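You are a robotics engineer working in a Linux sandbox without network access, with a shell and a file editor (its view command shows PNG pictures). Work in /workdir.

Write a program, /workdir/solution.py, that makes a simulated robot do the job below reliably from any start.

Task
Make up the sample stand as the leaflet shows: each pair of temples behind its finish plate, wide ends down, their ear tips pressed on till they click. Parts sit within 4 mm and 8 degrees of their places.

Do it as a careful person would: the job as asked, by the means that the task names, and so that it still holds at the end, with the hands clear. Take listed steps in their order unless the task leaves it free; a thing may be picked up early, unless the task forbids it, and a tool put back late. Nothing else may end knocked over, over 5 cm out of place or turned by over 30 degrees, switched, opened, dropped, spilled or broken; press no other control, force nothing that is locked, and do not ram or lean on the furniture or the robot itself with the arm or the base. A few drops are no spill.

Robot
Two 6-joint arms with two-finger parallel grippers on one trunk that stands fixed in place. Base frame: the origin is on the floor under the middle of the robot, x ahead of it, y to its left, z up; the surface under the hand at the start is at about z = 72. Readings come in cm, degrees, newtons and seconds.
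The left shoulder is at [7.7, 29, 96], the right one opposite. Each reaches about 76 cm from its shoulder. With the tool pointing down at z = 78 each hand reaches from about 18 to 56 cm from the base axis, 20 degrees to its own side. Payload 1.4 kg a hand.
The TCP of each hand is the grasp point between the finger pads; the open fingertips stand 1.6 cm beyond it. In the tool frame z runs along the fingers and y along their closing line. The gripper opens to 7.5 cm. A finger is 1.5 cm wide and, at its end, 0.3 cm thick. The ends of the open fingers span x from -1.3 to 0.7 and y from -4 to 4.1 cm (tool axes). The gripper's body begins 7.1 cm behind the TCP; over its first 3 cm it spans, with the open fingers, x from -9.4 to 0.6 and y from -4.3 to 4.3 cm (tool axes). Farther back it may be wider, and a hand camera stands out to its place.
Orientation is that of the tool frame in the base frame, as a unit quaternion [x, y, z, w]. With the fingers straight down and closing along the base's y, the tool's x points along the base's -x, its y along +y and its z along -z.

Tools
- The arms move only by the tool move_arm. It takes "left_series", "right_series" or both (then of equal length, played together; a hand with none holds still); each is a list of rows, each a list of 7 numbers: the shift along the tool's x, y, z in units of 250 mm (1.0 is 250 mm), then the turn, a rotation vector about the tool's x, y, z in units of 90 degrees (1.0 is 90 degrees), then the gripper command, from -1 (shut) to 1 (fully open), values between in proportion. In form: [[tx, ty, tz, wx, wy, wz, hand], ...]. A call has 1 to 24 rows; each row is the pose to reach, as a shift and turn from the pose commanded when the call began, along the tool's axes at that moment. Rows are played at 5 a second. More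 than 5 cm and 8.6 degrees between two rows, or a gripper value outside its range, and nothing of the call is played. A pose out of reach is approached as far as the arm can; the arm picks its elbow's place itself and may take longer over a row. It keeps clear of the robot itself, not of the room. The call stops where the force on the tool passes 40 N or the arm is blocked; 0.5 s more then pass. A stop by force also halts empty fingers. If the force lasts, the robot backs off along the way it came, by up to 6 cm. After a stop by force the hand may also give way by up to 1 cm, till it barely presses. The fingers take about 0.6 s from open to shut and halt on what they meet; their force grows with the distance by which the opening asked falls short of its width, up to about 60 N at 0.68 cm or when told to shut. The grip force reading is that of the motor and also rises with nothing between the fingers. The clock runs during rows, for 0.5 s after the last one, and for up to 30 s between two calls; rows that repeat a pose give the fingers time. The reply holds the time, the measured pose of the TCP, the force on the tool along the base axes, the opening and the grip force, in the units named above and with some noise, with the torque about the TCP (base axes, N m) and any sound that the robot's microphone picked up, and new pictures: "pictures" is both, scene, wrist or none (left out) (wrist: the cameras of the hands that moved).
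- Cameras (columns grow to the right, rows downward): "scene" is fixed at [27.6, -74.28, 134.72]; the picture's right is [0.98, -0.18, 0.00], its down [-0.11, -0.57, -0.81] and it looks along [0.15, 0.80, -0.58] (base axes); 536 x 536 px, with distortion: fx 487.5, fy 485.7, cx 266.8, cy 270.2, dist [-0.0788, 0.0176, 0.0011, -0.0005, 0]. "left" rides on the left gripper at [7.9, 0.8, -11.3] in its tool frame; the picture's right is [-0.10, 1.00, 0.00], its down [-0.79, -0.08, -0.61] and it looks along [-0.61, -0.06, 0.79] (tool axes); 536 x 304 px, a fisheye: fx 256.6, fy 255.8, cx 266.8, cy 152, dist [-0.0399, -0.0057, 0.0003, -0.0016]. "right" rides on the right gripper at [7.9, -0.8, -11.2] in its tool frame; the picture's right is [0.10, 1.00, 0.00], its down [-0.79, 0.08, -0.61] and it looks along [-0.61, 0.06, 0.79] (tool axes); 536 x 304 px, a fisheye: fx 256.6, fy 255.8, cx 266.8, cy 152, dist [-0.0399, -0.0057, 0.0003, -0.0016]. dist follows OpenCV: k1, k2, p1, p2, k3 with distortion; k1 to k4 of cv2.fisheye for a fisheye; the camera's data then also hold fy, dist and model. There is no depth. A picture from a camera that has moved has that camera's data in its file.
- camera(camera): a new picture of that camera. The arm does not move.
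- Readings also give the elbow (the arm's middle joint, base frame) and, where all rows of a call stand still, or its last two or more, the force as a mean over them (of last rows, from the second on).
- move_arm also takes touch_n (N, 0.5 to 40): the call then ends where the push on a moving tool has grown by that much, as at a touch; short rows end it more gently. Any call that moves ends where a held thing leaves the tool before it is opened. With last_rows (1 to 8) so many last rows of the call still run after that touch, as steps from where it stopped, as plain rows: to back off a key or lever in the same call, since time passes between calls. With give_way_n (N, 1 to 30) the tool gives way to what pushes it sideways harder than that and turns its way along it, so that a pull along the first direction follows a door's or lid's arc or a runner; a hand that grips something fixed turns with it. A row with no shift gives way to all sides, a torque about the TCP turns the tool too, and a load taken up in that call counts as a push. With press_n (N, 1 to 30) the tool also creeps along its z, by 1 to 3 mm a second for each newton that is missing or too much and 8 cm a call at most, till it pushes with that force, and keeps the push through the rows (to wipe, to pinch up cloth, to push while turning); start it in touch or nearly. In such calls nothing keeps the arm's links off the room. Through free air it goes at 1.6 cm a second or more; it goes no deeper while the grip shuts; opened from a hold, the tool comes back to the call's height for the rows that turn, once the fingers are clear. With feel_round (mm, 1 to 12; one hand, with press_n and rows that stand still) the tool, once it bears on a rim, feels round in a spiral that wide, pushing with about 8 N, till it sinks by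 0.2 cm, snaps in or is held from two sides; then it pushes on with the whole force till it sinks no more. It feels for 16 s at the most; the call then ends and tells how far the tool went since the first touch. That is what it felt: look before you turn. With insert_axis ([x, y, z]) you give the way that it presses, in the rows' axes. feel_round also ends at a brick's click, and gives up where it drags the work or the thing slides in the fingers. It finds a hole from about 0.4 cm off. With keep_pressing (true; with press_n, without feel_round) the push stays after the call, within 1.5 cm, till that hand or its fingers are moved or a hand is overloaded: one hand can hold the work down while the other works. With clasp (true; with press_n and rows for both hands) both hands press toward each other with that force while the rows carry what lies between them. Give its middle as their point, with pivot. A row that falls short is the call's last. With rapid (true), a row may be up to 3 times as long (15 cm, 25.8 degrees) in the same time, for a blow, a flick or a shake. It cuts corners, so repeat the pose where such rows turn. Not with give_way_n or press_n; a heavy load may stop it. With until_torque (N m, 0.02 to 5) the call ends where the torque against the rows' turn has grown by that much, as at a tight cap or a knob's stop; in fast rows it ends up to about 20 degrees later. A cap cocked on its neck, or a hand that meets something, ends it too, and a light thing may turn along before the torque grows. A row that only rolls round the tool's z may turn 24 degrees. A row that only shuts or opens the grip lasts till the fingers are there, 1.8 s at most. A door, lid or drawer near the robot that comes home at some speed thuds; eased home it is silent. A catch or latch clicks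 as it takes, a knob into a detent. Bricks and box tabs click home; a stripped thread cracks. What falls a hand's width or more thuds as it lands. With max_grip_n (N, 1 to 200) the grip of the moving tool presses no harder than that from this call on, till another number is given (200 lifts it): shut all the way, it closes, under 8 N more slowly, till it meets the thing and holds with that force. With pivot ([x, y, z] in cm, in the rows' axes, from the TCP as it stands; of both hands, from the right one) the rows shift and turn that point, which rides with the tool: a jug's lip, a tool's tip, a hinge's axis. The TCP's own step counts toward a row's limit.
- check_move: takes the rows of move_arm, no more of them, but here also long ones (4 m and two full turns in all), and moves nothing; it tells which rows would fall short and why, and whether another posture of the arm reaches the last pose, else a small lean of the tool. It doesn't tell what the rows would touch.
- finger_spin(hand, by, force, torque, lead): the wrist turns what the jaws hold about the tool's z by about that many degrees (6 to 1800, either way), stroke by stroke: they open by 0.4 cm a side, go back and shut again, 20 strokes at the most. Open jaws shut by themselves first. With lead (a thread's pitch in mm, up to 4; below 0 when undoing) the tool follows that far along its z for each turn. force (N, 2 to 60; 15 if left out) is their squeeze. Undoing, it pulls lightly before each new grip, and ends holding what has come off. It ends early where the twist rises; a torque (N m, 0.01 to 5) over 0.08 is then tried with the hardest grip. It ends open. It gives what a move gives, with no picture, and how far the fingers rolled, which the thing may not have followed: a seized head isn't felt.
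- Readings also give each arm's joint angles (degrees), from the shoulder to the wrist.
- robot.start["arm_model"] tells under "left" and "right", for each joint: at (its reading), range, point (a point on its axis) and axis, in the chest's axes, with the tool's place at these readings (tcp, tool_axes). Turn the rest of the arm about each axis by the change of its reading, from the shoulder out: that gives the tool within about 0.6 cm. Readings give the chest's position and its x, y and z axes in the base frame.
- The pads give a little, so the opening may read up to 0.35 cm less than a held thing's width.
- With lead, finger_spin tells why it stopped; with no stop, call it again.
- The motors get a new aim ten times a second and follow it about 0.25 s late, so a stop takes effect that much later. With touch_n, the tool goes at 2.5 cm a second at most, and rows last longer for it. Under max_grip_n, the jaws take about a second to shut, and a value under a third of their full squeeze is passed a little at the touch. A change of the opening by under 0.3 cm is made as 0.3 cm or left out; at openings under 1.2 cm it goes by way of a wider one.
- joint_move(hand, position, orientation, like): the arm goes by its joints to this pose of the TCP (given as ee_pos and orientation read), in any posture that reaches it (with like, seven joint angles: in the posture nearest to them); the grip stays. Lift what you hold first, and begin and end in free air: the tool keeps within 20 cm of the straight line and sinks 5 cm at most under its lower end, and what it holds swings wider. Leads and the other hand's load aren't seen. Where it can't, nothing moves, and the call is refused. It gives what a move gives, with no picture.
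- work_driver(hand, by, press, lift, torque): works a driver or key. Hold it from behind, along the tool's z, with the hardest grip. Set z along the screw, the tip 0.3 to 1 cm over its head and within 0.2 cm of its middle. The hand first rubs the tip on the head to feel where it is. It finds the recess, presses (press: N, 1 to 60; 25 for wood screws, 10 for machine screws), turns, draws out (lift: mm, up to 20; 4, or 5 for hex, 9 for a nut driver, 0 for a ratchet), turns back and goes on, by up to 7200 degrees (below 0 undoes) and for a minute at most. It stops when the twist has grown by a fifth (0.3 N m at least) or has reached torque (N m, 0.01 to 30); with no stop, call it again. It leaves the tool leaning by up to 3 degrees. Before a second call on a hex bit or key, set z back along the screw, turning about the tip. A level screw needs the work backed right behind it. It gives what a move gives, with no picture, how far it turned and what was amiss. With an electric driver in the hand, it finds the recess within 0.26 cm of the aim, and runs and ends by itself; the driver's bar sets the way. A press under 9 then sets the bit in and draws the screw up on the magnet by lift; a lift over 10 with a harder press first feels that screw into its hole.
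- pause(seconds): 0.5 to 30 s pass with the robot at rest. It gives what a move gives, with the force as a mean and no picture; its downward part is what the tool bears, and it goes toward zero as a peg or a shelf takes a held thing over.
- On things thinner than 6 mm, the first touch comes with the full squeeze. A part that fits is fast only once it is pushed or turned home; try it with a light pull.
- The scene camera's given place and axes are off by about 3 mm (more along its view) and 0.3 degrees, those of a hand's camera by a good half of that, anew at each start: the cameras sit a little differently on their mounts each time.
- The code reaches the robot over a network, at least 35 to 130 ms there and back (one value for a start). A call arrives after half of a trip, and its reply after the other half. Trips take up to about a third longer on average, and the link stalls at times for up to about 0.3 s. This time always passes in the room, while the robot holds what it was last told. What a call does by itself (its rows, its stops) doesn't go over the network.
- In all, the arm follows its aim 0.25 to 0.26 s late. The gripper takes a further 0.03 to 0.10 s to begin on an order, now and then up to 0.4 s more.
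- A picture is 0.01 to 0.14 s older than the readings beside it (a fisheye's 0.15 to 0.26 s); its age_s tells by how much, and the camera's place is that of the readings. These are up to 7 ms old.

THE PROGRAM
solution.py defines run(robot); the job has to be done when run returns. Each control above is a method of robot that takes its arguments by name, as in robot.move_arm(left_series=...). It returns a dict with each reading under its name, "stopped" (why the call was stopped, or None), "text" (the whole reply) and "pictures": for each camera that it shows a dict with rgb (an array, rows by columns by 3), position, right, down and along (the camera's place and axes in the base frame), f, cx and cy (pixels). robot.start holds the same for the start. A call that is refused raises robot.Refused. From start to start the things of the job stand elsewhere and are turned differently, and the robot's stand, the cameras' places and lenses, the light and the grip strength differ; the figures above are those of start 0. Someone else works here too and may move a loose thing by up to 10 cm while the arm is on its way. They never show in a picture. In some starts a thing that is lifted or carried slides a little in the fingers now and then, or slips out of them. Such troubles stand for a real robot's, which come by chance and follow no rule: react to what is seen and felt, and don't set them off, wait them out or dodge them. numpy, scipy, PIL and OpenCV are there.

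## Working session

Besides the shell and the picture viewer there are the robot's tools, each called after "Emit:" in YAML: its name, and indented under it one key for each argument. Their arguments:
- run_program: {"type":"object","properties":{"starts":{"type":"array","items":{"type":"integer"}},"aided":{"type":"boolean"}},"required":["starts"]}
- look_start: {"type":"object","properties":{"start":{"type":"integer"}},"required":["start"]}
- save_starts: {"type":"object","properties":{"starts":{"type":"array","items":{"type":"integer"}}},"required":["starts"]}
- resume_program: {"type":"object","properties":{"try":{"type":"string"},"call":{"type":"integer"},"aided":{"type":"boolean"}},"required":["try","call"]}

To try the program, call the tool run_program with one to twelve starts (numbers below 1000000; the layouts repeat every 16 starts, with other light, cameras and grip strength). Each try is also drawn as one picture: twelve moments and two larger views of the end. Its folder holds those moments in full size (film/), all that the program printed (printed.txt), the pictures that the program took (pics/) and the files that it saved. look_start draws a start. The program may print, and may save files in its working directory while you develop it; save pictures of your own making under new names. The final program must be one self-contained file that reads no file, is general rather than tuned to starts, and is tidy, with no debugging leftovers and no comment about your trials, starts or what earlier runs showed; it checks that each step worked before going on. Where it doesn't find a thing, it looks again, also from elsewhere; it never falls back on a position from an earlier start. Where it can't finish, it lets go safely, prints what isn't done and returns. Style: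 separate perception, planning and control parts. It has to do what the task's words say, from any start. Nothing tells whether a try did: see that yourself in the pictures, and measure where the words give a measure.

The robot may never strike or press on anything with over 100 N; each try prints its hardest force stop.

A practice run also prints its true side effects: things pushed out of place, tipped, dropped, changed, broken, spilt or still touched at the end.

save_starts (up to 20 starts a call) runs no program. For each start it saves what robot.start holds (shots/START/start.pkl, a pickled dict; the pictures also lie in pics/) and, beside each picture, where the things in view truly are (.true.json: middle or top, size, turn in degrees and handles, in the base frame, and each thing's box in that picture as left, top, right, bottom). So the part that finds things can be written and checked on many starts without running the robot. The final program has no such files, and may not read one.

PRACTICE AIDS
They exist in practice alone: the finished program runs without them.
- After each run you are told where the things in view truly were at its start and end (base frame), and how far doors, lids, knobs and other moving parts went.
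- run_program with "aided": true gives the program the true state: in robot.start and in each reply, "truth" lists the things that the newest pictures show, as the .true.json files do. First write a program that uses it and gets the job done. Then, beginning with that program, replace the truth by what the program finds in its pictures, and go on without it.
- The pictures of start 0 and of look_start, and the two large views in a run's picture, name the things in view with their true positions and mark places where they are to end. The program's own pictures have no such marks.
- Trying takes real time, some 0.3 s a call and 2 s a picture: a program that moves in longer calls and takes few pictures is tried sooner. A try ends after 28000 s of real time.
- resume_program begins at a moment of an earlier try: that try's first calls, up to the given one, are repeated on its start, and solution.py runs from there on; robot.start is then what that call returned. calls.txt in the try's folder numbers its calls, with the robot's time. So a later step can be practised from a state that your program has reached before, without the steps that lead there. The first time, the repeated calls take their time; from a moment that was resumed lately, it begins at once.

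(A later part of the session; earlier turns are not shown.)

```bash
cd /workdir && cat src/22_belief.py src/24_world.py
```

```text
# ======================================================================================
# Perception: where things are, and how sure that is
# ======================================================================================

def twists_at(place):
    """For a shift along and a turn about each axis of a pose: the shift of the base origin and the turn (radians)."""
    axes = place[:3, :3].T
    spins = np.radians(axes)
    return np.block([[axes, np.zeros((3, 3))], [np.cross(place[:3, 3], spins), spins]])


class Frame:
    """A pose relative to a parent, with six numbers in the belief for its error."""

    def __init__(self, belief, local, parent=None, shape=None, colour=None):
        self.local, self.parent, self.shape, self.colour = local, parent, shape, colour
        self.index = slice(6 * len(belief.frames), 6 * len(belief.frames) + 6)
        belief.frames.append(self)
        belief.covariance = np.pad(belief.covariance, (0, 6))

    @property
    def world(self):
        return self.local if self.parent is None else self.parent.world @ self.local

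    def correct(self, error):
        self.local = self.local @ pose(error[:3], turn(error[3:]))

    def twists(self):
        return twists_at(self.world)

    def lineage(self):
        return [self] + (self.parent.lineage() if self.parent else [])


class ToolFrame(Frame):
    """A hand's true pose: its reading, corrected by an offset at each joint."""

    def __init__(self, belief, side, base):
        super().__init__(belief, np.eye(4), base)
        self.side, self.offsets, self.joints, self.opening = side, np.zeros(6), np.zeros(6), 7.5

    def correct(self, error):
        self.offsets = self.offsets + error
        self.local = forward(self.side, self.joints + self.offsets)

    def twists(self):
        _, points, axes = chain(self.side, self.joints + self.offsets)
        spins = np.radians(axes)
        return np.hstack([np.cross(apply(self.parent.world, points), spins), spins])


class Support:
    """How well a picture bears out a frame's edges, from 0 to 1."""

    def __init__(self, view, votes):
        self.count, self.mean = len(votes), votes.mean()
        groups = [votes[view["lengthwise"] == way] for way in (True, False)]
        self.weakest = min([group.mean() for group in groups if len(group) >= 20], default=self.mean)


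class Belief:
    """All frames and the covariance of their errors, improved by fitting edges in pictures."""

    def __init__(self):
        self.frames = []
        self.covariance = np.zeros((0, 0))
        self.random = np.random.default_rng(0)

    def doubt(self, frame, spread):
        self.covariance[frame.index, frame.index] += np.diag(np.square(spread))

    def doubt_about(self, frame, place, spread):
        """Allows for shifts along and turns about the axes of another pose."""
        model = np.linalg.solve(twists_at(frame.world).T, twists_at(place).T) * spread
        self.covariance[frame.index, frame.index] += model @ model.T

    def forget(self, frame, spread):
        self.covariance[frame.index, :] = self.covariance[:, frame.index] = 0
        self.doubt(frame, spread)

    def correct(self, error):
        for frame in self.frames:
            frame.correct(error[frame.index])

    def snapshot(self):
        return self.covariance.copy(), [dict(vars(frame)) for frame in self.frames]

    def restore(self, snapshot):
        self.covariance = snapshot[0].copy()
        for frame, state in zip(self.frames, snapshot[1]):
            vars(frame).update(state)

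    def relative_twists(self, frame, reference):
        """How every error moves a frame against another one."""
        twists = np.zeros((len(self.covariance), 6))
        for sign, start in ((1, frame), (-1, reference)):
            for link in start.lineage() if start else []:
                twists[link.index] += sign * link.twists()
        return twists

    def sensitivity(self, frame, reference, points, directions):
        """How every error moves points of a frame along directions, against the reference."""
        return np.hstack([directions, np.cross(points, directions)]) @ self.relative_twists(frame, reference).T

    def observe(self, model, gaps, noise):
        """Takes in plain measurements: model @ error = gaps."""
        shared = self.covariance @ model.T
        gain = shared @ np.linalg.inv(model @ shared + np.diag(np.broadcast_to(noise, len(gaps)) ** 2))
        self.covariance -= gain @ shared.T
        self.correct(gain @ gaps)

    def reparent(self, frame, parent):
        """Keeps a frame where it is, but has it ride on another one from now on."""
        change = np.eye(len(self.covariance))
        change[frame.index] = np.linalg.solve(frame.twists().T, self.relative_twists(frame, parent).T)
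        self.covariance = change @ self.covariance @ change.T
        frame.local, frame.parent = inverse(parent.world) @ frame.world, parent

    def visible_edges(self, picture, camera, frame, screens):
        """A frame's edges in view: their pixels, normals, half widths, kinds and sensitivities."""
        eye, world = camera.world, frame.world
        edges = frame.shape.edges(apply(inverse(world), eye[:3, 3]))
        points = apply(world, edges["point"])
        shown = picture.inside(picture.project(apply(inverse(eye), points)), 5)
        for owner, place, solids, margin in screens:
            if shown.any() and not (owner is frame and isinstance(frame.shape, Rod)):
                local = apply(inverse(place), np.vstack([eye[:3, 3], points[shown]]))
                near = -0.02 if owner in (frame, frame.parent) else margin
                shown[shown] = ~np.any([solid.hides(local[0], local[1:], near) for solid in solids], 0)
        edges, points = edges[shown], points[shown]
        nudged = picture.project(apply(inverse(eye), points + 0.01 * np.vstack([np.zeros(3), np.eye(3)])[:, None]))
        pixels, slopes = nudged[0], np.moveaxis(nudged[1:] - nudged[0], 0, 2) / 0.01
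        along, outward = (np.einsum("nij,nj->ni", slopes, edges[key] @ world[:3, :3].T) for key in ("along", "outward"))
        normals = unit(along[:, ::-1] * (1, -1))
        across = (normals * outward).sum(1)
        normals *= np.where(across < 0, -1, 1)[:, None]
        half = edges["half"] * np.where(edges["kind"] == END, np.linalg.norm(along, axis=1), np.abs(across))
        model = self.sensitivity(frame, camera, points, np.einsum("ni,nij->nj", normals, slopes))
        density = np.clip(np.linalg.norm(along, axis=1) * 0.3 / 4, 0.02, 1)
        noise = np.where(edges["kind"] == END, 0.45, 0.9 / np.sqrt(density))
        return dict(pixels=pixels, normals=normals, half=half, kind=edges["kind"], model=model, noise=noise,
                    lengthwise=np.abs(edges["along"][:, 0]) > 0.7)

    def match(self, picture, camera, frames, screens, widest):
        """One round of edge search. Gives the error found, what it takes off the covariance, and the support."""
        views = [(frame, self.visible_edges(picture, camera, frame, screens)) for frame in frames]
        views = [(frame, view) for frame, view in views if len(view["kind"]) >= 4]
        if not views:
            return 0 * self.covariance[0], 0, {}
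        values, vectors = np.linalg.eigh(self.covariance)
        root = vectors * np.sqrt(np.maximum(values, 0))
        found = []
        for frame, view in views:
            reach = np.clip(2 + 3.5 * np.linalg.norm(view["model"] @ root, axis=1), 2.5, widest)
            found.append(edge_candidates(picture, view["pixels"], view["normals"], view["half"], view["kind"],
                                         frame.colour, reach))
        model, noise = (np.concatenate([view[key] for _, view in views]) for key in ("model", "noise"))
        shifts, worth = (np.vstack(column) for column in zip(*found))
        model = model @ root
        values, vectors = np.linalg.eigh(model.T @ model)
        basis = vectors[:, values > min(0.02, values[-1] / 2)][:, -24:]
        model, root = model @ basis, root @ basis
        z, weight, support = best_shift(model, shifts, worth, noise, self.random)
        identity = np.eye(len(z))
        gained = root @ (identity - np.linalg.inv(identity + (model.T * weight) @ model)) @ root.T
        parts = np.split(support, np.cumsum([len(view["kind"]) for _, view in views])[:-1])
        return root @ z, gained, {frame: Support(view, part) for (frame, view), part in zip(views, parts)}

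# ======================================================================================
# Perception: the things of the job
# ======================================================================================

TABLE = 72.0
FINISHES = ("gold", "nickel", "copper", "black")
TIP_FOR = dict(zip(FINISHES, ("brown", "blue", "green", "red")))
COLUMN = dict(zip(FINISHES, (-10.8, -3.6, 3.6, 10.8)))
ROW = 2.6
LOWER_TIER, UPPER_TIER = 2.8, 3.8
STAND_SIZE = (29.2, 10.4)
BEVEL = 0.15  # the stand's lowest strip lies in its own shadow
STAND_SHAPE = Prism([(-5.2, BEVEL), (5.2, BEVEL), (5.2, UPPER_TIER), (0, UPPER_TIER), (0, LOWER_TIER), (-5.2, LOWER_TIER)],
                    29.2, [[0, 1, 4, 5], [1, 2, 3, 4]])
LEAFLET_SHAPE = Prism([(0, 0), (15, 0), (15, 25.8)], 42.4, spacing=0.8, padding=1.2)
RACK_FLOOR = 1.2
TIP_DEPTH = 2.45
PAD = np.array([-0.3, 0, 0.5])
EIGHT_HOLES = list(itertools.product((-4.8, -1.6, 1.6, 4.8), (-2, 2)))


class Trouble(Exception):
    """A step did not work."""


class Gone(Trouble):
    """Fixtures are not where they were."""

    def __init__(self, fixtures):
        super().__init__(f"the {fixtures[0]} is not where it was")
        self.fixtures = fixtures


class Kind:
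    """One kind of part and its rack. A part's frame is at the middle of its lower end."""

    def __init__(self, name, shape, size, colours, rack, holes, play):
        self.name, self.shape, self.colours, self.holes, self.play = name, shape, colours, holes, play
        self.width, self.thickness, self.length = size
        self.rack_size = rack
        self.facings = [np.eye(4), HALF_TURN] if isinstance(shape, Rod) else [np.eye(4)]


TEMPLE = Kind("temple", Rod([(0, 0.3, 0.1), (6.2, 0.27, 0.1), (7.3, 0.19, 0.1), (10.2, 0.18, 0.1), (10.4, 0.07, 0.05)], 5),
              (0.6, 0.2, 10.4), 2 * FINISHES, (13.35, 8.05, 3.1), EIGHT_HOLES, (0.03, 0.03, 0.01, 1.5, 1.5, 2))
TIP = Kind("ear tip", Rod([(0, 0.37, 0.27), (2.4, 0.39, 0.28), (4.2, 0.5, 0.35), (4.8, 0.49, 0.35), (5.3, 0.35, 0.25),
                           (5.55, 0.12, 0.09)], 2.5),
           (1.0, 0.7, 5.6), 2 * tuple(TIP_FOR.values()), (13.4, 8.05, 2.45), EIGHT_HOLES, (0.02, 0.02, 0.01, 0.5, 0.5, 1))
PLATE = Kind("plate", block(4, 0.3, 3.2, spacing=0.25), (4.0, 0.3, 3.2), FINISHES, (12.5, 8.05, 1.85),
             list(itertools.product((-2.7, 2.7), (-2, 2))), (0.02, 0.02, 0.01, 0.7, 0.1, 0.4))
KINDS = (TEMPLE, TIP, PLATE)


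class Fixture(Frame):
    """A thing that stands on the table: the stand, a rack or the leaflet."""

    def __init__(self, belief, name, shape, colour, kind=None):
        super().__init__(belief, np.eye(4), None, shape, colour)
        self.name, self.kind = name, kind
        self.found = self.known = False

    def __str__(self):
        return self.name


class Seat:
    """A place for a part: its pose when home, how far that lies below the mouth, and the colour that belongs there."""

    def __init__(self, kind, frame, position, depth, colour=None):
        self.kind, self.frame, self.local, self.depth, self.colour = kind, frame, pose(position), depth, colour

    @property
    def world(self):
        return self.frame.world @ self.local

    @property
    def fixture(self):
        return self.frame.lineage()[-1]


def tip_seat(temple):
    return Seat(TIP, temple, (0, 0, TEMPLE.length - TIP_DEPTH), TIP_DEPTH, TIP_FOR[temple.colour])


class Part(Frame):
    def __init__(self, belief, seat, colour):
        super().__init__(belief, seat.local, seat.frame, seat.kind.shape, colour)
        self.kind, self.seat, self.lost = seat.kind, seat, False
        belief.doubt(self, self.kind.play)

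    @property
    def found(self):
        return not self.lost and all(link.found for link in self.lineage() if isinstance(link, Fixture))

    def __str__(self):
        return f"{self.colour} {self.kind.name}"


@functools.cache
def solids_at(tenths):
    return [Solid(piece) for piece in gripper_pieces(tenths / 10)]


def gripper_solids(opening):
    return solids_at(round(10 * opening))


class World:
    """What is known of the arms, the stand, the racks and the parts."""

    def __init__(self):
        self.belief = belief = Belief()
        self.tools, self.cameras, self.greys, self.seen_from = {}, {}, {}, {}
        for side in SIDES:
            tool = self.tools[side] = ToolFrame(belief, side, Frame(belief, np.eye(4)))
            tool.shape = OpenFingers()
            self.cameras[side] = Frame(belief, CAMERA_MOUNT[side], tool)
            belief.doubt(tool.parent, (2, 0.7, 1, 0, 0, 0))
            belief.doubt(tool, (0.8, 1.3, 1.3, 3.5, 1.5, 2.3))
            belief.doubt(self.cameras[side], [0.16] * 6)
        for tool in self.tools.values():
            self.read_joints(tool.side, np.array([5, 25, 85, 70, 90, 0.0]))
            tcp = np.tile(tool.world[:3, 3], (3, 1))
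            belief.observe(belief.sensitivity(tool, None, tcp, np.eye(3)), np.zeros(3), 0.6)
        self.stand = Fixture(belief, "stand", STAND_SHAPE, "tan")
        self.leaflet = Fixture(belief, "leaflet", LEAFLET_SHAPE, "white")
        self.racks = {kind: Fixture(belief, kind.name + " rack", block(*kind.rack_size, foot=0.04), "grey", kind) for kind in KINDS}
        self.fixtures = [self.stand, *self.racks.values(), self.leaflet]
        self.seats = [Seat(kind, rack, (x, y, RACK_FLOOR), kind.rack_size[2] - RACK_FLOOR)
                      for kind, rack in self.racks.items() for x, y in kind.holes]
        colours = itertools.chain(*(kind.colours for kind in KINDS))
        self.parts = [Part(belief, seat, colour) for seat, colour in zip(self.seats, colours)]
        for finish, x in COLUMN.items():
            self.seats += [Seat(TEMPLE, self.stand, (x + offset, ROW, 2.0), UPPER_TIER - 2.0, finish) for offset in (-1.6, 1.6)]
            self.seats.append(Seat(PLATE, self.stand, (x, -ROW, 2.0), LOWER_TIER - 2.0, finish))

    @property
    def things(self):
        """The fixtures and parts whose places are known."""
        return [thing for thing in self.fixtures + self.parts if thing.found]

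    def part_in(self, seat):
        return next((part for part in self.parts if part.seat is seat), None)

    def free_seats(self, kind):
        return [seat for seat in self.seats if seat.kind is kind and not self.part_in(seat)]

    def contents(self, fixture):
        return [part for part in self.parts if fixture in part.lineage()]

    def read_joints(self, side, joints):
        self.tools[side].joints = joints
        self.tools[side].correct(np.zeros(6))

    def joints_to(self, side, place):
        """The joint readings at which the tool truly has this pose, or None."""
        tool = self.tools[side]
        joints = joints_for(side, inverse(tool.parent.world) @ place)
        return None if joints is None else joints - tool.offsets

    def tool_at(self, side, joints):
        tool = self.tools[side]
        return tool.parent.world @ forward(side, joints + tool.offsets)

    def screens(self, camera):
        """Everything that can hide an edge: owner, pose, solids and margin."""
        screens = [(thing, thing.world, thing.shape.solids, 0.08) for thing in self.things]
        for side, tool in self.tools.items():
            own = side == camera
            screens.append((tool, tool.world, gripper_solids(tool.opening)[:7 if own else None], 0.12 if own else 0.4))
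        return screens

    def pixels(self, picture, points):
        return picture.project(apply(inverse(self.cameras[picture.name].world), points))

    def in_sight(self, picture, points, margin, but=()):
        """Which points the picture shows, if anything but the given owners can hide them."""
        shown = picture.inside(self.pixels(picture, points))
        for owner, place, solids, _ in self.screens(picture.name):
            if owner not in but:
                local = apply(inverse(place), np.vstack([self.cameras[picture.name].world[:3, 3], points[shown]]))
                shown[shown] = ~np.any([solid.hides(local[0], local[1:], margin) for solid in solids], 0)
        return shown

    def colours_at(self, picture, points):
        return picture.at(self.pixels(picture, points)[:, None])[:, 0] if len(points) else np.zeros((0, 3))

    def balance(self, picture):
        """Takes the table's grey as the measure of the picture's colours."""
        points = np.array(list(itertools.product(np.arange(32, 72, 1.5), np.arange(-30, 33, 1.5), [TABLE])))
        picture.grey = self.greys.get(picture.name, picture.grey)
        colours = self.colours_at(picture, points[self.in_sight(picture, points, 0.4)])
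        greyish = colours[(np.abs(colours) < (0.5, 0.12, 0.12)).all(1)]
        if len(greyish) > 15:
            picture.grey = self.greys[picture.name] = picture.grey + np.median(greyish, 0)

    def receive(self, side, data):
        """Makes a picture ready for fitting, and allows for the arms' travel since the last one."""
        picture = Picture(side, data)
        self.read_joints(side, joints_for(side, picture.stated_pose @ inverse(CAMERA_MOUNT[side])))
        for tool in self.tools.values():
            travel = np.abs(tool.joints - self.seen_from.get(tool.side, tool.joints)).max()
            self.seen_from[tool.side] = tool.joints
            self.belief.doubt(tool, [min(0.03 + min(0.2 * travel, 0.04) + 0.008 * travel, 0.3)] * 6)
            self.belief.doubt(tool.parent, [min(0.01 + 0.003 * travel, 0.12)] * 3 + [0] * 3)
        self.balance(picture)
        return picture

    def fit(self, picture, frames, widths=(22, 5), screens=None):
        """Fits frames to a picture. Gives the support for each one in view."""
        gained, support = 0, {}
        for widest in widths:
            error, gained, support = self.belief.match(picture, self.cameras[picture.name], frames,
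                                                       self.screens(picture.name) if screens is None else screens, widest)
            self.belief.correct(error)
        self.belief.covariance -= gained
        return support

    def calibrate_mount(self, picture):
        """Finds how the camera sits on its hand from the open fingers."""
        self.fit(picture, [self.tools[picture.name]], (12, 3), [])

    def landmarks(self):
        """The stand, the racks, and the parts that stand in them without much play."""
        fixtures = [fixture for fixture in self.fixtures if fixture.found and fixture is not self.leaflet]
        return fixtures + [part for part in self.parts if part.kind is not TEMPLE and part.parent in fixtures and part.parent.known]

    def track(self, picture, subjects=(), widths=(22, 5)):
        """Fits landmarks and subjects to a picture and gives their support.

        Where a fixture near by is not borne out, nothing is taken from the picture.
        """
        before = self.belief.snapshot()
        support = self.fit(picture, list(dict.fromkeys([*self.landmarks(), *subjects])), widths)
        eye = self.cameras[picture.name].world[:3, 3]
        gone = [fixture for fixture in self.fixtures if fixture in support and support[fixture].count > 90
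                and support[fixture].mean < 0.17 and np.linalg.norm(fixture.world[:3, 3] - eye) < 35]
        if gone:
            self.belief.restore(before)
            raise Gone(gone)
        return support

    def loosen(self, fixture):
        """Allows for a fixture having been nudged."""
        self.belief.doubt(fixture, (0.06, 0.06, 0, 0, 0, 0.2))

    def take_into(self, part, tool):
        """Has a part ride with a hand, midway between the fingers that have shut on it."""
        self.belief.doubt(part, part.kind.play)
        self.belief.reparent(part, tool)
        part.seat = None
        self.centre_between_fingers(part)

    def centre_between_fingers(self, part):
        tool = part.parent
        point = apply(part.world, [apply(inverse(part.local), PAD)[2] * Z])
        gap = -apply(inverse(tool.world), point)[:, 1]
        self.belief.observe(self.belief.sensitivity(part, tool, point, tool.world[None, :3, 1]), gap, 0.05)

    def rest_on(self, part, seat):
        """Takes in that a held part's foot has come down on the rim of a seat."""
        foot = part.world[None, :3, 3]
        gap = seat.depth - 0.03 - apply(inverse(seat.world), foot)[:, 2]
        self.belief.observe(self.belief.sensitivity(part, seat.frame, foot, Z[None]), gap, 0.06)

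    def settle_into(self, part, seat):
        """Takes a part to stand in a seat from now on, leaning as it was last seen."""
        rotation = seat.frame.world[:3, :3].T @ part.world[:3, :3]
        lean = turn_of(rotation @ about(2, 180 * (rotation[0, 0] < 0)))
        limit = 2 * np.array(part.kind.play[3:])
        self.stand_in(part, seat, np.clip(lean, -limit, limit))

    def stand_in(self, part, seat, lean=(0, 0, 0)):
        """Takes a part to stand in a seat, with all the play that it has there."""
        part.local, part.parent, part.seat = seat.local @ pose(rotation=turn(lean)), seat.frame, seat
        self.belief.forget(part, part.kind.play)
```

```bash
cd /workdir && cat src/26_search.py src/40_control.py dev/dbg.py
```

```text
# ======================================================================================
# Perception: searching the table
# ======================================================================================

CELL = 0.35
TABLE_GRID = np.stack(np.meshgrid(np.arange(12, 100, CELL), np.arange(-48, 54, CELL), [TABLE], indexing="ij"), -1)[:, :, 0]


class TopView:
    """A picture laid out over the table, at any height."""

    def __init__(self, world, picture, sought):
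        self.world, self.picture = world, picture
        clear = np.ones(picture.rgb.shape[:2], np.uint8)
        back = inverse(world.cameras[picture.name].world)
        for owner, place, solids, _ in world.screens(picture.name):
            for solid in [] if owner is sought or owner in world.parts else solids:
                points = apply(back @ place, solid.filling)
                ahead = points[unit(points)[:, 2] > 0.3]
                if len(ahead):
                    cv2.fillConvexPoly(clear, cv2.convexHull(picture.project(ahead).astype(np.int32)), 0)
        self.clear = cv2.erode(clear, np.ones((3, 3)))

    def evidence(self, height, measure):
        """A measure of the colours seen at a height; not a number where they are hidden."""
        pixels = self.world.pixels(self.picture, TABLE_GRID + height * Z).astype(np.float32)
        shown = self.picture.inside(pixels) & (cv2.remap(self.clear, pixels, None, cv2.INTER_NEAREST) > 0)
        return np.where(shown, measure(self.picture.at(pixels)), np.nan).astype(np.float32)

    def colour(self, height, name):
        return self.evidence(height, lambda colours: likeness(colours, name))


def patch(length, depth, y=0):
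    """Points that fill a rectangle."""
    return np.reshape(np.stack(np.meshgrid(np.arange(-length / 2, length / 2 + 0.01, CELL / 2),
                                           y + np.arange(-depth / 2, depth / 2 + 0.01, CELL / 2)), -1), (-1, 2))


def border(length, depth, width):
    """Points around a rectangle."""
    points = patch(length + 2 * width, depth + 2 * width)
    return points[(np.abs(points) > (length / 2 + 0.2, depth / 2 + 0.2)).any(1)]


def stand_clues(view):
    """Clues are a map of evidence, points of the thing at which to take its mean, and a weight."""
    tan = np.minimum(view.colour(0.4, "tan"), view.colour(LOWER_TIER, "tan"))
    return [(np.nan_to_num(tan, nan=0.4), patch(*STAND_SIZE), 1), (np.nan_to_num(tan), border(*STAND_SIZE, 2), -1)]


def leaflet_clues(view):
    clues = []
    for height in (1.0, 7.0):
        white = np.nan_to_num(view.colour(height, "white"), nan=0.3)
        clues += [(white, patch(41, 1.2, 0.58 * height), 0.5), (white, patch(46, 1, 0.58 * height)[[0, 4, -5, -1]], -0.15)]
    return clues + [(np.nan_to_num(view.colour(0, "grey")) - np.nan_to_num(view.colour(0, "white")), patch(42, 1.5, -1.3), 0.4)]


def rack_clues(view, kind, parts):
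    length, depth, height = kind.rack_size
    light = np.nan_to_num(view.evidence(height, lambda c: np.clip(c[..., 0], -0.1, 0.3) / 0.3 * likeness(c, "grey")))
    clues = [(light, patch(length, depth), 0.4), (light, border(length, depth, 1.2), -0.4)]
    heights = np.linspace(height + 0.7, min(RACK_FLOOR + kind.length - 0.4, 8), 5)
    columns = []
    for name in set(kind.colours):
        column = np.mean([np.nan_to_num(view.colour(z, name)) for z in heights], 0)
        columns.append(cv2.dilate(column - cv2.blur(column, (9, 9)), np.ones((3, 3) if kind is TEMPLE else (1, 1))))
    footprint = patch(kind.width - 0.6, 0) if kind is PLATE else np.zeros((1, 2))
    if parts:
        clues.append((np.max(columns, 0), np.vstack([footprint + part.seat.local[:2, 3] for part in parts]),
                      1.5 * len(parts) / len(kind.holes)))
    return clues


def best_places(clues, headings, count):
    """The likeliest poses on the table."""
    best, heading_of = np.full(TABLE_GRID.shape[:2], -np.inf), np.zeros(TABLE_GRID.shape[:2])
    for angle in headings:
        score = 0
        for evidence, points, weight in clues:
            cells = np.round(points @ about(2, angle)[:2, :2].T / CELL).astype(int)
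            reach = np.abs(cells).max(0)
            kernel = np.zeros(2 * reach + 1, np.float32)
            np.add.at(kernel, tuple((cells + reach).T), weight / len(cells))
            score = score + cv2.filter2D(evidence, -1, kernel, borderType=cv2.BORDER_CONSTANT)
        heading_of[score > best] = angle
        best = np.maximum(best, score)
    places = []
    for _ in range(count):
        cell = np.unravel_index(np.argmax(best), best.shape)
        places.append(pose(TABLE_GRID[cell], about(2, heading_of[cell])))
        best[np.linalg.norm(TABLE_GRID - TABLE_GRID[cell], axis=2) < 1.8] = -np.inf
    return places


def candidates(world, picture, fixture):
    """Poses that a fixture may have, going by the colours in one picture."""
    view = TopView(world, picture, fixture)
    if fixture is world.leaflet:
        return best_places(leaflet_clues(view), range(-135, -44, 3), 2)
    clues = stand_clues(view) if fixture is world.stand else rack_clues(view, fixture.kind, world.contents(fixture))
    places = best_places(clues, range(-180, 0, 3), 1 if fixture is world.stand else 3)
    if fixture is world.stand and not fixture.known:
        return places + [place @ HALF_TURN for place in places]
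    if fixture.known:
        return [place if place[:3, 0] @ fixture.world[:3, 0] > 0 else place @ HALF_TURN for place in places]
    return places


def colour_fit(world, picture, part):
    """How well each of its kind's colours fits a part in its rack; None if it is hidden."""
    kind = part.kind
    heights = np.linspace(part.seat.depth + 0.35, min(part.seat.depth + 4, kind.length - 0.2), 12)
    spread = (-1.7, 0, 1.7) if kind is PLATE else (0,)
    points = apply(part.world, [(x, 0, z) for x in spread for z in heights])
    points = points[world.in_sight(picture, points, 0.12, [part, part.parent])]
    if len(points) < 4:
        return None
    colours = world.colours_at(picture, points)
    return {name: likeness(colours, name).mean() for name in kind.colours}


def name_colours(world, picture, rack):
    """Deals out the colours among the parts in a rack so that they fit best. Tells whether that left no doubt."""
    parts = world.contents(rack)
    names = [part.colour for part in parts]
    fits = [colour_fit(world, picture, part) or dict.fromkeys(names, 0.1) for part in parts]
    table = np.reshape([[fit[name] for name in names] for fit in fits], (len(parts), len(parts)))
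    for part, index in zip(parts, linear_sum_assignment(table, maximize=True)[1]):
        part.colour = names[index]
    doubtful = [fit[part.colour] < max(0.35, *fit.values()) for part, fit in zip(parts, fits)]
    return sum(doubtful) <= 1


def colour_agreement(world, picture, rack):
    """For each part in view in a rack, how well its colour fits."""
    fits = [(part, colour_fit(world, picture, part)) for part in world.contents(rack)]
    return [fit[part.colour] for part, fit in fits if fit]


def slot_darkness(world, picture):
    """How much darker the stand is at its plate slots than at the same places on the other tier."""
    shades = []
    for y, z in ((-ROW, LOWER_TIER), (ROW, UPPER_TIER)):
        points = apply(world.stand.world, [(x + step, y, z) for x in COLUMN.values() for step in (-0.7, 0, 0.7)])
        points = points[world.in_sight(picture, points, 0.03, [world.stand])]
        across = [world.colours_at(picture, points + step * world.stand.world[:3, 1])[:, 0] for step in np.arange(-0.6, 0.7, 0.15)]
        shades.append(np.mean(np.max(across, 0) - np.min(across, 0)) if len(points) else 0)
    return shades[0] - shades[1]


def fit_from(world, picture, fixture, place):
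    """Takes a fixture to be seen at about this pose and fits it. Gives its support."""
    belief, camera = world.belief, world.cameras[picture.name]
    if not fixture.found:
        fixture.local, fixture.found = place, True
        belief.forget(fixture, (8, 8, 0, 0, 0, 15))
    half = fixture.shape.solids[0].points[:, 0].max()
    ends = np.repeat([(-half, 0, 0), (half, 0, 0)], 2, 0)
    sight = unit(apply(place, ends[::2]) - camera.world[:3, 3])
    level = unit(np.cross(sight, Z))
    across = np.stack([level, np.cross(sight, level)], 1).reshape(4, 3)
    gaps = ((apply(place, ends) - apply(fixture.world, ends)) * across).sum(1)
    belief.observe(belief.sensitivity(fixture, camera, apply(fixture.world, ends), across), gaps, 0.3 + 0.07 * half)
    return world.fit(picture, [fixture], (30, 10, 3)).get(fixture)


def conviction(world, picture, fixture, support):
    """How well a fitted fixture agrees with the picture; from 1 on it counts as found."""
    if fixture is world.leaflet:
        return min(support.mean / 0.6, support.count / 55)
    if fixture is world.stand:
        shown = support.mean > 0.5 and support.count > 200
        return shown * (support.mean / 0.5 if fixture.known else slot_darkness(world, picture) / 0.15)
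    if not fixture.known:
        name_colours(world, picture, fixture)
    colours = np.mean(colour_agreement(world, picture, fixture) or [0 if world.contents(fixture) else 0.7])
    return (support.count > 100 and colours >= 0.6) * support.mean * colours / 0.33


def locate(world, picture, fixture):
    """Searches a picture for a fixture. Tells whether it was found."""
    belief = world.belief
    before = best = belief.snapshot()
    bar = 1
    for place in candidates(world, picture, fixture):
        support = fit_from(world, picture, fixture, place)
        score = conviction(world, picture, fixture, support) if support else 0
        if score > bar:
            best, bar = belief.snapshot(), score
        belief.restore(before)
    belief.restore(best)
    return bar > 1
# ======================================================================================
# Control
# ======================================================================================

# Friction makes a moving joint trail its aim, and weight makes it sag. A joint stays put under a
# short pulse of its aim up to a threshold (first row: downward in angle), and follows a share of the rest.
LAG = np.array([0.38, 0.2, 0.39, 0.68, 0.75, 0.63])
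LAG_PER_LEVER = np.array([0, 0.027, 0.015, 0.02, 0, 0])
SAG = np.array([0, 0.05, 0.05, 0, 0, 0])
PULSE_THRESHOLD = np.array([[1.45, 1.8, 1.85, 1.9, 0.75, 1.25], [1.45, 1.35, 1.3, 1.4, 0.9, 1.3]])  # in lags
PULSE_SHARE = np.array([0.27, 0.65, 0.8, 0.65, 0.27, 0.37])
SMALLEST_STEP = np.array([0.1, 0.3, 0.15, 0.15, 0.05, 0.08])
LARGEST_PULSE = np.array([0.4, 0.9, 0.8, 0.8, 0.45, 0.5])
STEP_SCATTER = np.array([0.13, 0.22, 0.14, 0.14, 0.05, 0.09])
STIFFNESS = np.radians([80, 80, 80, 10, 10, 10])  # N m for each degree


class Arm:
    """Moves one arm in joint angles, making up for its friction."""

    def __init__(self, robot, world, side):
        self.robot, self.world, self.side = robot, world, side
        self.tool = world.tools[side]
        self.threshold = PULSE_THRESHOLD.copy()
        self.opening = 7.5
        self.sounds = []
        self.take_in(robot.start)
        self.aim = self.tool.joints

    @property
    def joints(self):
        return self.tool.joints

    def take_in(self, reply):
        side = self.side
        self.sounds.append(str(reply.get("heard", "")))
        read = pose(reply[side + "_ee_pos"], Rotation.from_quat(reply[side + "_orientation"]).as_matrix())
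        joints = np.delete(reply[side + "_joint angles"], 2)
        tool = forward(side, joints)
        gap = np.r_[read[:3, 3] - tool[:3, 3], turn_of(read @ inverse(tool))]
        weights = np.array([60] * 3 + [12] * 3)
        model = np.vstack([weights[:, None] * jacobian(side, joints, tool[:3, 3]), 20 * np.eye(6)])
        self.world.read_joints(side, joints + np.linalg.lstsq(model, np.r_[weights * gap, np.zeros(6)], rcond=None)[0])
        self.tool.opening = max(reply[side + "_grip_width"], 0)

    def lag(self, joints):
        """How far each joint trails its aim; friction grows with the weight that a joint bears."""
        levers = np.degrees(jacobian(self.side, joints, forward(self.side, joints)[:3, 3])[2])
        return LAG + LAG_PER_LEVER * np.abs(levers)

    def anchor(self):
        """Commands the pose that the arm has, so that its aim is known."""
        self.aim = np.clip(self.joints, JOINT_RANGE[:, 0] + 1, JOINT_RANGE[:, 1] - 1)
        place = forward(self.side, self.aim)
        self.take_in(self.robot.joint_move(hand=self.side, position=place[:3, 3].tolist(),
                                           orientation=Rotation.from_matrix(place[:3, :3]).as_quat().tolist()))

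    def play(self, aims):
        """Sends rows of joint aims, putting in more where they lie too far apart."""
        rows, last, swing = [], self.aim, self.joints[0]
        for aim in np.clip(aims, JOINT_RANGE[:, 0] - (0, 0, 5, 0, 0, 0), JOINT_RANGE[:, 1]):
            move = inverse(forward(self.side, last)) @ forward(self.side, aim)
            count = int(max(np.linalg.norm(move[:3, 3]) / 4.7, np.linalg.norm(turn_of(move)) / 8.2)) + 1
            rows += list(np.linspace(last, aim, count + 1)[1:])
            last = aim
        batches = np.array_split(rows, int(np.ceil(len(rows) / 24)))
        for batch in batches:
            back = inverse(forward(self.side, self.aim))
            moves = [back @ forward(self.side, aim) for aim in batch]
            series = [np.r_[move[:3, 3] / 25, turn_of(move) / 90, self.opening / 3.75 - 1].tolist() for move in moves]
            reply = self.robot.move_arm(**{self.side + "_series": series})
            self.take_in(reply)
            self.aim = batch[-1]
            if reply["stopped"] or "out of reach" in reply["text"]:
                self.aim = self.joints
                raise Trouble(reply["stopped"] or f"the {self.side} arm fell short")
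        if np.abs(np.array(rows)[:, 0] - swing).max() < LAG[0] / 2:
            self.tool.correct(np.r_[swing - self.joints[0], np.zeros(5)])  # the first motor only moved within its backlash

    def follow(self, legs, speed=3.8):
        """Moves along legs of joint way points, speed cm a row at most, and comes to rest at the end of each."""
        path = [self.joints]
        for leg in legs:
            path += list(paced(self.side, np.array([path[-1], *leg]), speed))
        aims, resting, way = [], path[0].copy(), np.zeros(6)
        for joints in path[1:]:
            lag = self.lag(joints)
            moved = np.abs(joints - resting) > 0.2 * lag
            way = np.where(moved, np.sign(joints - resting), way)
            resting = np.where(moved, joints, resting)
            aims.append(joints + way * lag - SAG)
        self.play(aims + [aims[-1]] * 2 + [path[-1] - SAG])

    def step(self, change):
        """A small move: held aims for the joints that go far, pulses for the others."""
        start, way, lag = self.joints, np.sign(change), self.lag(self.joints)
        far = np.abs(change) > LARGEST_PULSE
        index = (way > 0).astype(int), np.arange(6)
        held = change + way * lag
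        pulse = way * lag * self.threshold[index] + change / PULSE_SHARE
        rows = [0 * change, np.where(far, held, pulse)] + [np.where(far, held, change)] * (3 if far.any() else 0) + [change]
        self.play(start - SAG + rows)
        missed = way * (change - (self.joints - start))
        self.threshold[index] += np.where(far, 0, np.clip(0.4 * missed / PULSE_SHARE, -0.2, 0.2) / lag)
        self.threshold = np.clip(self.threshold, 0.7 * PULSE_THRESHOLD, 1.35 * PULSE_THRESHOLD)

    def home_in(self, goal, scale, tries=6):
        """Steps until scale @ (goal - joints) is under 1 in size. Gives that size."""
        for attempt in range(tries + 1):
            gap = scale @ (goal - self.joints)
            if np.linalg.norm(gap) < 1 or attempt == tries:
                break
            change = best_step(scale, gap)
            if not change.any():
                break
            self.step(change)
        return np.linalg.norm(gap)

    def rest(self, rows=2):
        self.play([self.joints - SAG] * rows)

    def set_opening(self, opening):
        self.opening = opening
        self.rest(6 if opening == 0 else 3)

    def press(self, point, force):
        """Pushes straight down through a point (in the arm's own frame) with a force, then eases off."""
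        start = self.joints
        wind_up = -np.degrees(jacobian(self.side, start + self.tool.offsets, point)[2]) * force / 100 / STIFFNESS
        friction = np.clip(wind_up, -self.lag(start), self.lag(start))
        with contextlib.suppress(Trouble):  # a long wind-up ends the call as a blocked arm
            self.play([start - SAG + friction + share * wind_up for share in (0.3, 0.6, 1, 1, 1, 0.6, 0.2)])
        self.rest()


def paced(side, points, speed):
    """Rows of joint angles through way points. They start and stop gently, so that the arm does not swing."""
    places = [forward(side, q) for q in points]
    moves = [inverse(a) @ b for a, b in zip(places, places[1:])]
    lengths = [max(np.linalg.norm(move[:3, 3]), np.linalg.norm(turn_of(move)) / 1.9, np.abs(change).max() / 2.5) + 1e-6
               for move, change in zip(moves, np.diff(points, axis=0))]
    along = np.r_[0, np.cumsum(lengths)]
    pace = np.convolve(np.ones(int(np.ceil(along[-1] / speed))), (0.7, 1, 1, 0.7))
    stations = np.cumsum(pace) / pace.sum() * along[-1]
    return np.column_stack([np.interp(stations, along, angles) for angles in points.T])


def best_step(scale, gap):
    """The joint step that is expected to leave the least of a scaled gap; few joints scatter less."""
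    best, least = np.zeros(6), gap @ gap
    for chosen in itertools.product((False, True), repeat=6):
        chosen = np.array(chosen)
        columns = scale[:, chosen]
        change = np.zeros(6)
        change[chosen] = np.linalg.solve(columns.T @ columns + 0.05 * np.eye(chosen.sum()), columns.T @ gap)
        change = np.sign(change) * np.maximum(np.abs(change), SMALLEST_STEP)
        scatter = chosen * (0.6 * STEP_SCATTER + 0.1 * np.minimum(np.abs(change), 1))
        cost = ((gap - scale @ change) ** 2).sum() + ((scale * scatter) ** 2).sum()
        if cost < least:
            best, least = change, cost
    return best

import pickle,time,os,traceback
np.set_printoptions(precision=2,suppress=True,linewidth=200)
REPLAY=globals().get('REPLAY')
import builtins
DEV=None
def print(*a,**k):
    if a and str(a[0]).startswith(('Giving','Not done')): builtins.print(*a)
    builtins.print(*a,file=DEV,flush=True)
def read_log(path):
    out=[]
    with open(path,'rb') as f:
        while True:
            try: out.append(pickle.load(f))
            except EOFError: return out
class Rec:
    def __init__(s,robot):
        s.f=open(REPLAY[0],'rb') if REPLAY else None;s.out=open('log.pkl','wb')
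        s._r=robot;s.start=pickle.load(s.f)['r'] if s.f else robot.start;s.Refused=robot.Refused;s.n=0;s.last=s.start;s.clock=0
        pickle.dump(dict(r=s.start,call='start',kw={}),s.out)
    def __getattr__(s,name):
        def f(**kw):
            s.n+=1
            if s.f and s.n<=REPLAY[1]:
                e=pickle.load(s.f)
                while e['call']=='event': e=pickle.load(s.f)
                assert e['call']==name,(s.n,name,e['call']);r=e['r']
                if name=='move_arm':
                    k=list(kw)[0]
                    if k not in e['kw'] or np.shape(kw[k])!=np.shape(e['kw'][k]) or np.abs(np.array(kw[k])-e['kw'][k]).max()>.02: print('REPLAY DIFFERS',s.n)
                if s.n==REPLAY[1]: print('LIVE')
            else: r=getattr(s._r,name)(**kw)
            pickle.dump(dict(call=name,kw=kw,r=r),s.out);s.out.flush();s.last=r;s.clock=r.get('clock',s.clock)
            if r.get('heard'): print('   heard',r['heard'],'call',s.n)
            return r
        return f
def overlay(W,pic,frames,z=2):
    im=cv2.resize(pic.rgb,None,fx=z,fy=z,interpolation=cv2.INTER_CUBIC);cam=W.cameras[pic.name];scr=W.screens(pic.name)
    for f in frames:
        v=W.belief.visible_edges(pic,cam,f,scr)
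        if not len(v['kind']): continue
        sh,w=edge_candidates(pic,v['pixels'],v['normals'],v['half'],v['kind'],f.colour,np.full(len(v['kind']),2.5));s=(w*np.exp(-.5*(sh/.8)**2)).max(1)
        for p,w,k in zip(v['pixels'],s,v['kind']): cv2.circle(im,tuple(((p+.5)*z*16-8).astype(int)),26 if k==END else 11,(0,255,0) if w>.2 else (255,0,255),-1,cv2.LINE_AA,4)
    return im[::-1,::-1] if pic.fisheye else im
def true_of(r,part,W):
    c=apply(part.world,[0,0,part.kind.length/2]);T=[t for t in r.get('truth',[]) if part.colour in t['name'] and part.kind.name in t['name']]
    if not T: return ''
    S=[t for t in r['truth'] if t['name']=='sample stand']
    if S: c=c+np.array(S[0]['centre'])-W.stand.world[:3,3]-1.9*Z
    t=min(T,key=lambda t:np.linalg.norm(c-t['centre']))
    return 'T-e %s tilt %s(%.0f) z %s'%((10*(np.array(t['centre'])-c)@W.stand.world[:3,:3]).round(1),t['tilt'],np.degrees(np.arccos(min(1,part.world[2,2]))),t['foot_top_z'][0])
REC=None
def wrap(cls,name,before=None,after=None):
    old=getattr(cls,name) if cls else globals()[name]
    def new(*a,**k):
        if before: before(*a,**k)
        r=old(*a,**k)
        if after: after(r,*a,**k)
        return r
    setattr(cls,name,new) if cls else globals().__setitem__(name,new)
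def say(*a): print('[%d %.0fs]'%(REC.n,REC.clock),*a)
_track=World.track;_fit=World.fit
def fit(W,pic,frames,*a,**k):
    W.last=(list(frames),_fit(W,pic,frames,*a,**k));return W.last[1]
def track(W,pic,subjects=(),widths=(22,5)):
    T0=W.tools[pic.name].world
    try: return _track(W,pic,subjects,widths)
    finally:
        fr,sup=W.last;s=subjects[0] if subjects else None
        print('  %d %s'%(REC.n,pic.name[0]),' '.join('%s %d,%d/%d'%(f.name[:3],100*sup[f].mean,100*sup[f].weakest,sup[f].count) for f in W.fixtures if f in sup),'| mv',(10*(W.tools[pic.name].world-T0)[:3,3]).round(1),
              ' '.join('%d/%d'%(100*sup[f].mean,sup[f].count) if f in sup else '-' for f in subjects[:3]),true_of(REC.last,s,W) if s else '')
        cv2.imwrite('o%04d.jpg'%REC.n,overlay(W,pic,fr)[...,::-1],[cv2.IMWRITE_JPEG_QUALITY,88])
World.fit=fit;World.track=track
wrap(None,'locate',after=lambda r,W,pic,f:say('locate',pic.name,f,r,np.r_[f.world[:2,3],heading(f.world)] if r else ''))
wrap(None,'colour_agreement',after=lambda r,W,pic,f:None)
wrap(Job,'inspect',after=lambda r,J,f:say('inspected',f,np.r_[f.world[:2,3],heading(f.world)],' '.join(p.colour for p in J.world.contents(f))))
wrap(Hand,'pick',lambda h,p,g:say('PICK',p,g),lambda r,h,p,g:say('picked w %.2f'%h.tool.opening,'off',p.local[:3,3]-inverse(g.tool)[:3,3],turn_of(p.local@g.tool)))
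wrap(Fitting,'run',lambda f:say('PLACE',f.part,f.seat.fixture,f.seat.local[:3,3],f.seat.colour),lambda r,f:say('placed',turn_of((f.seat.frame if f.onto_temple else f.part).local),'cpu %.0f'%time.process_time()))
wrap(Fitting,'hover',after=lambda r,f,o:print('   hover',o,'gap',f.gap,'foot',f.foot))
wrap(Fitting,'dip',after=lambda r,f:print('   dip',r,'foot',f.foot))
wrap(Fitting,'push_home',after=lambda r,f:print('   home foot',f.foot))
wrap(Hand,'watch_from',after=lambda r,h,s:r or say('NO VANTAGE'))
wrap(Arm,'press',lambda a,p,F:say('press',F))
DEPTH=[0]
def event(cls,name):
    old=getattr(cls,name) if cls else globals()[name]
    def enc(x):
        if isinstance(x,Frame): return ('F',x.index.start//6)
        if isinstance(x,Seat): return ('S',x.kind.name,x.frame.index.start//6,x.local[:3,3],x.depth,x.colour)
        if isinstance(x,(Picture,dict)): return ('P',)
        if isinstance(x,World): return ('W',)
        if isinstance(x,Belief): return ('B',)
        if isinstance(x,(tuple,list)): return ('L',[enc(y) for y in x])
        return ('V',x)
    def new(*a,**k):
        if not DEPTH[0] and WORLD:
            W=WORLD[0];pickle.dump(dict(call='event',cls=cls and cls.__name__,name=name,a=[enc(x) for x in a],k=k,n=REC.n,known=[f.known for f in W.fixtures],
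                arms={h:(t.joints,t.opening) for h,t in W.tools.items()}),REC.out)
        DEPTH[0]+=1
        try: return old(*a,**k)
        finally: DEPTH[0]-=1
    setattr(cls,name,new) if cls else globals().__setitem__(name,new)
WORLD=[]
wrap(Job,'__init__',after=lambda r,J,robot:WORLD.append(J.world))
for n in ('receive','track','calibrate_mount','loosen','take_into','settle_into','rest_on','stand_in'): event(World,n)
for n in ('doubt','doubt_about','reparent','forget'): event(Belief,n)
for n in ('locate','name_colours'): event(None,n)
_pr=plates_reachable
def plates_reachable(W):
    DEPTH[0]+=1
    r=_pr(W);DEPTH[0]-=1;say('plates reachable',r,round(heading(W.stand.world)));return r
wrap(Hand,'slide_stand',lambda h,g,p:say('SLIDE STAND',h.side,g[:3,3],heading(p[0]),heading(p[-1])))
#MODE
_run=run
def run(robot):
    global REC,DEV
    DEV=open('dev.txt','w');REC=Rec(robot)
    try: _run(REC)
    except Exception: traceback.print_exc(file=__import__('sys').stdout);raise
    finally: say('END cpu %.0f'%time.process_time())
```

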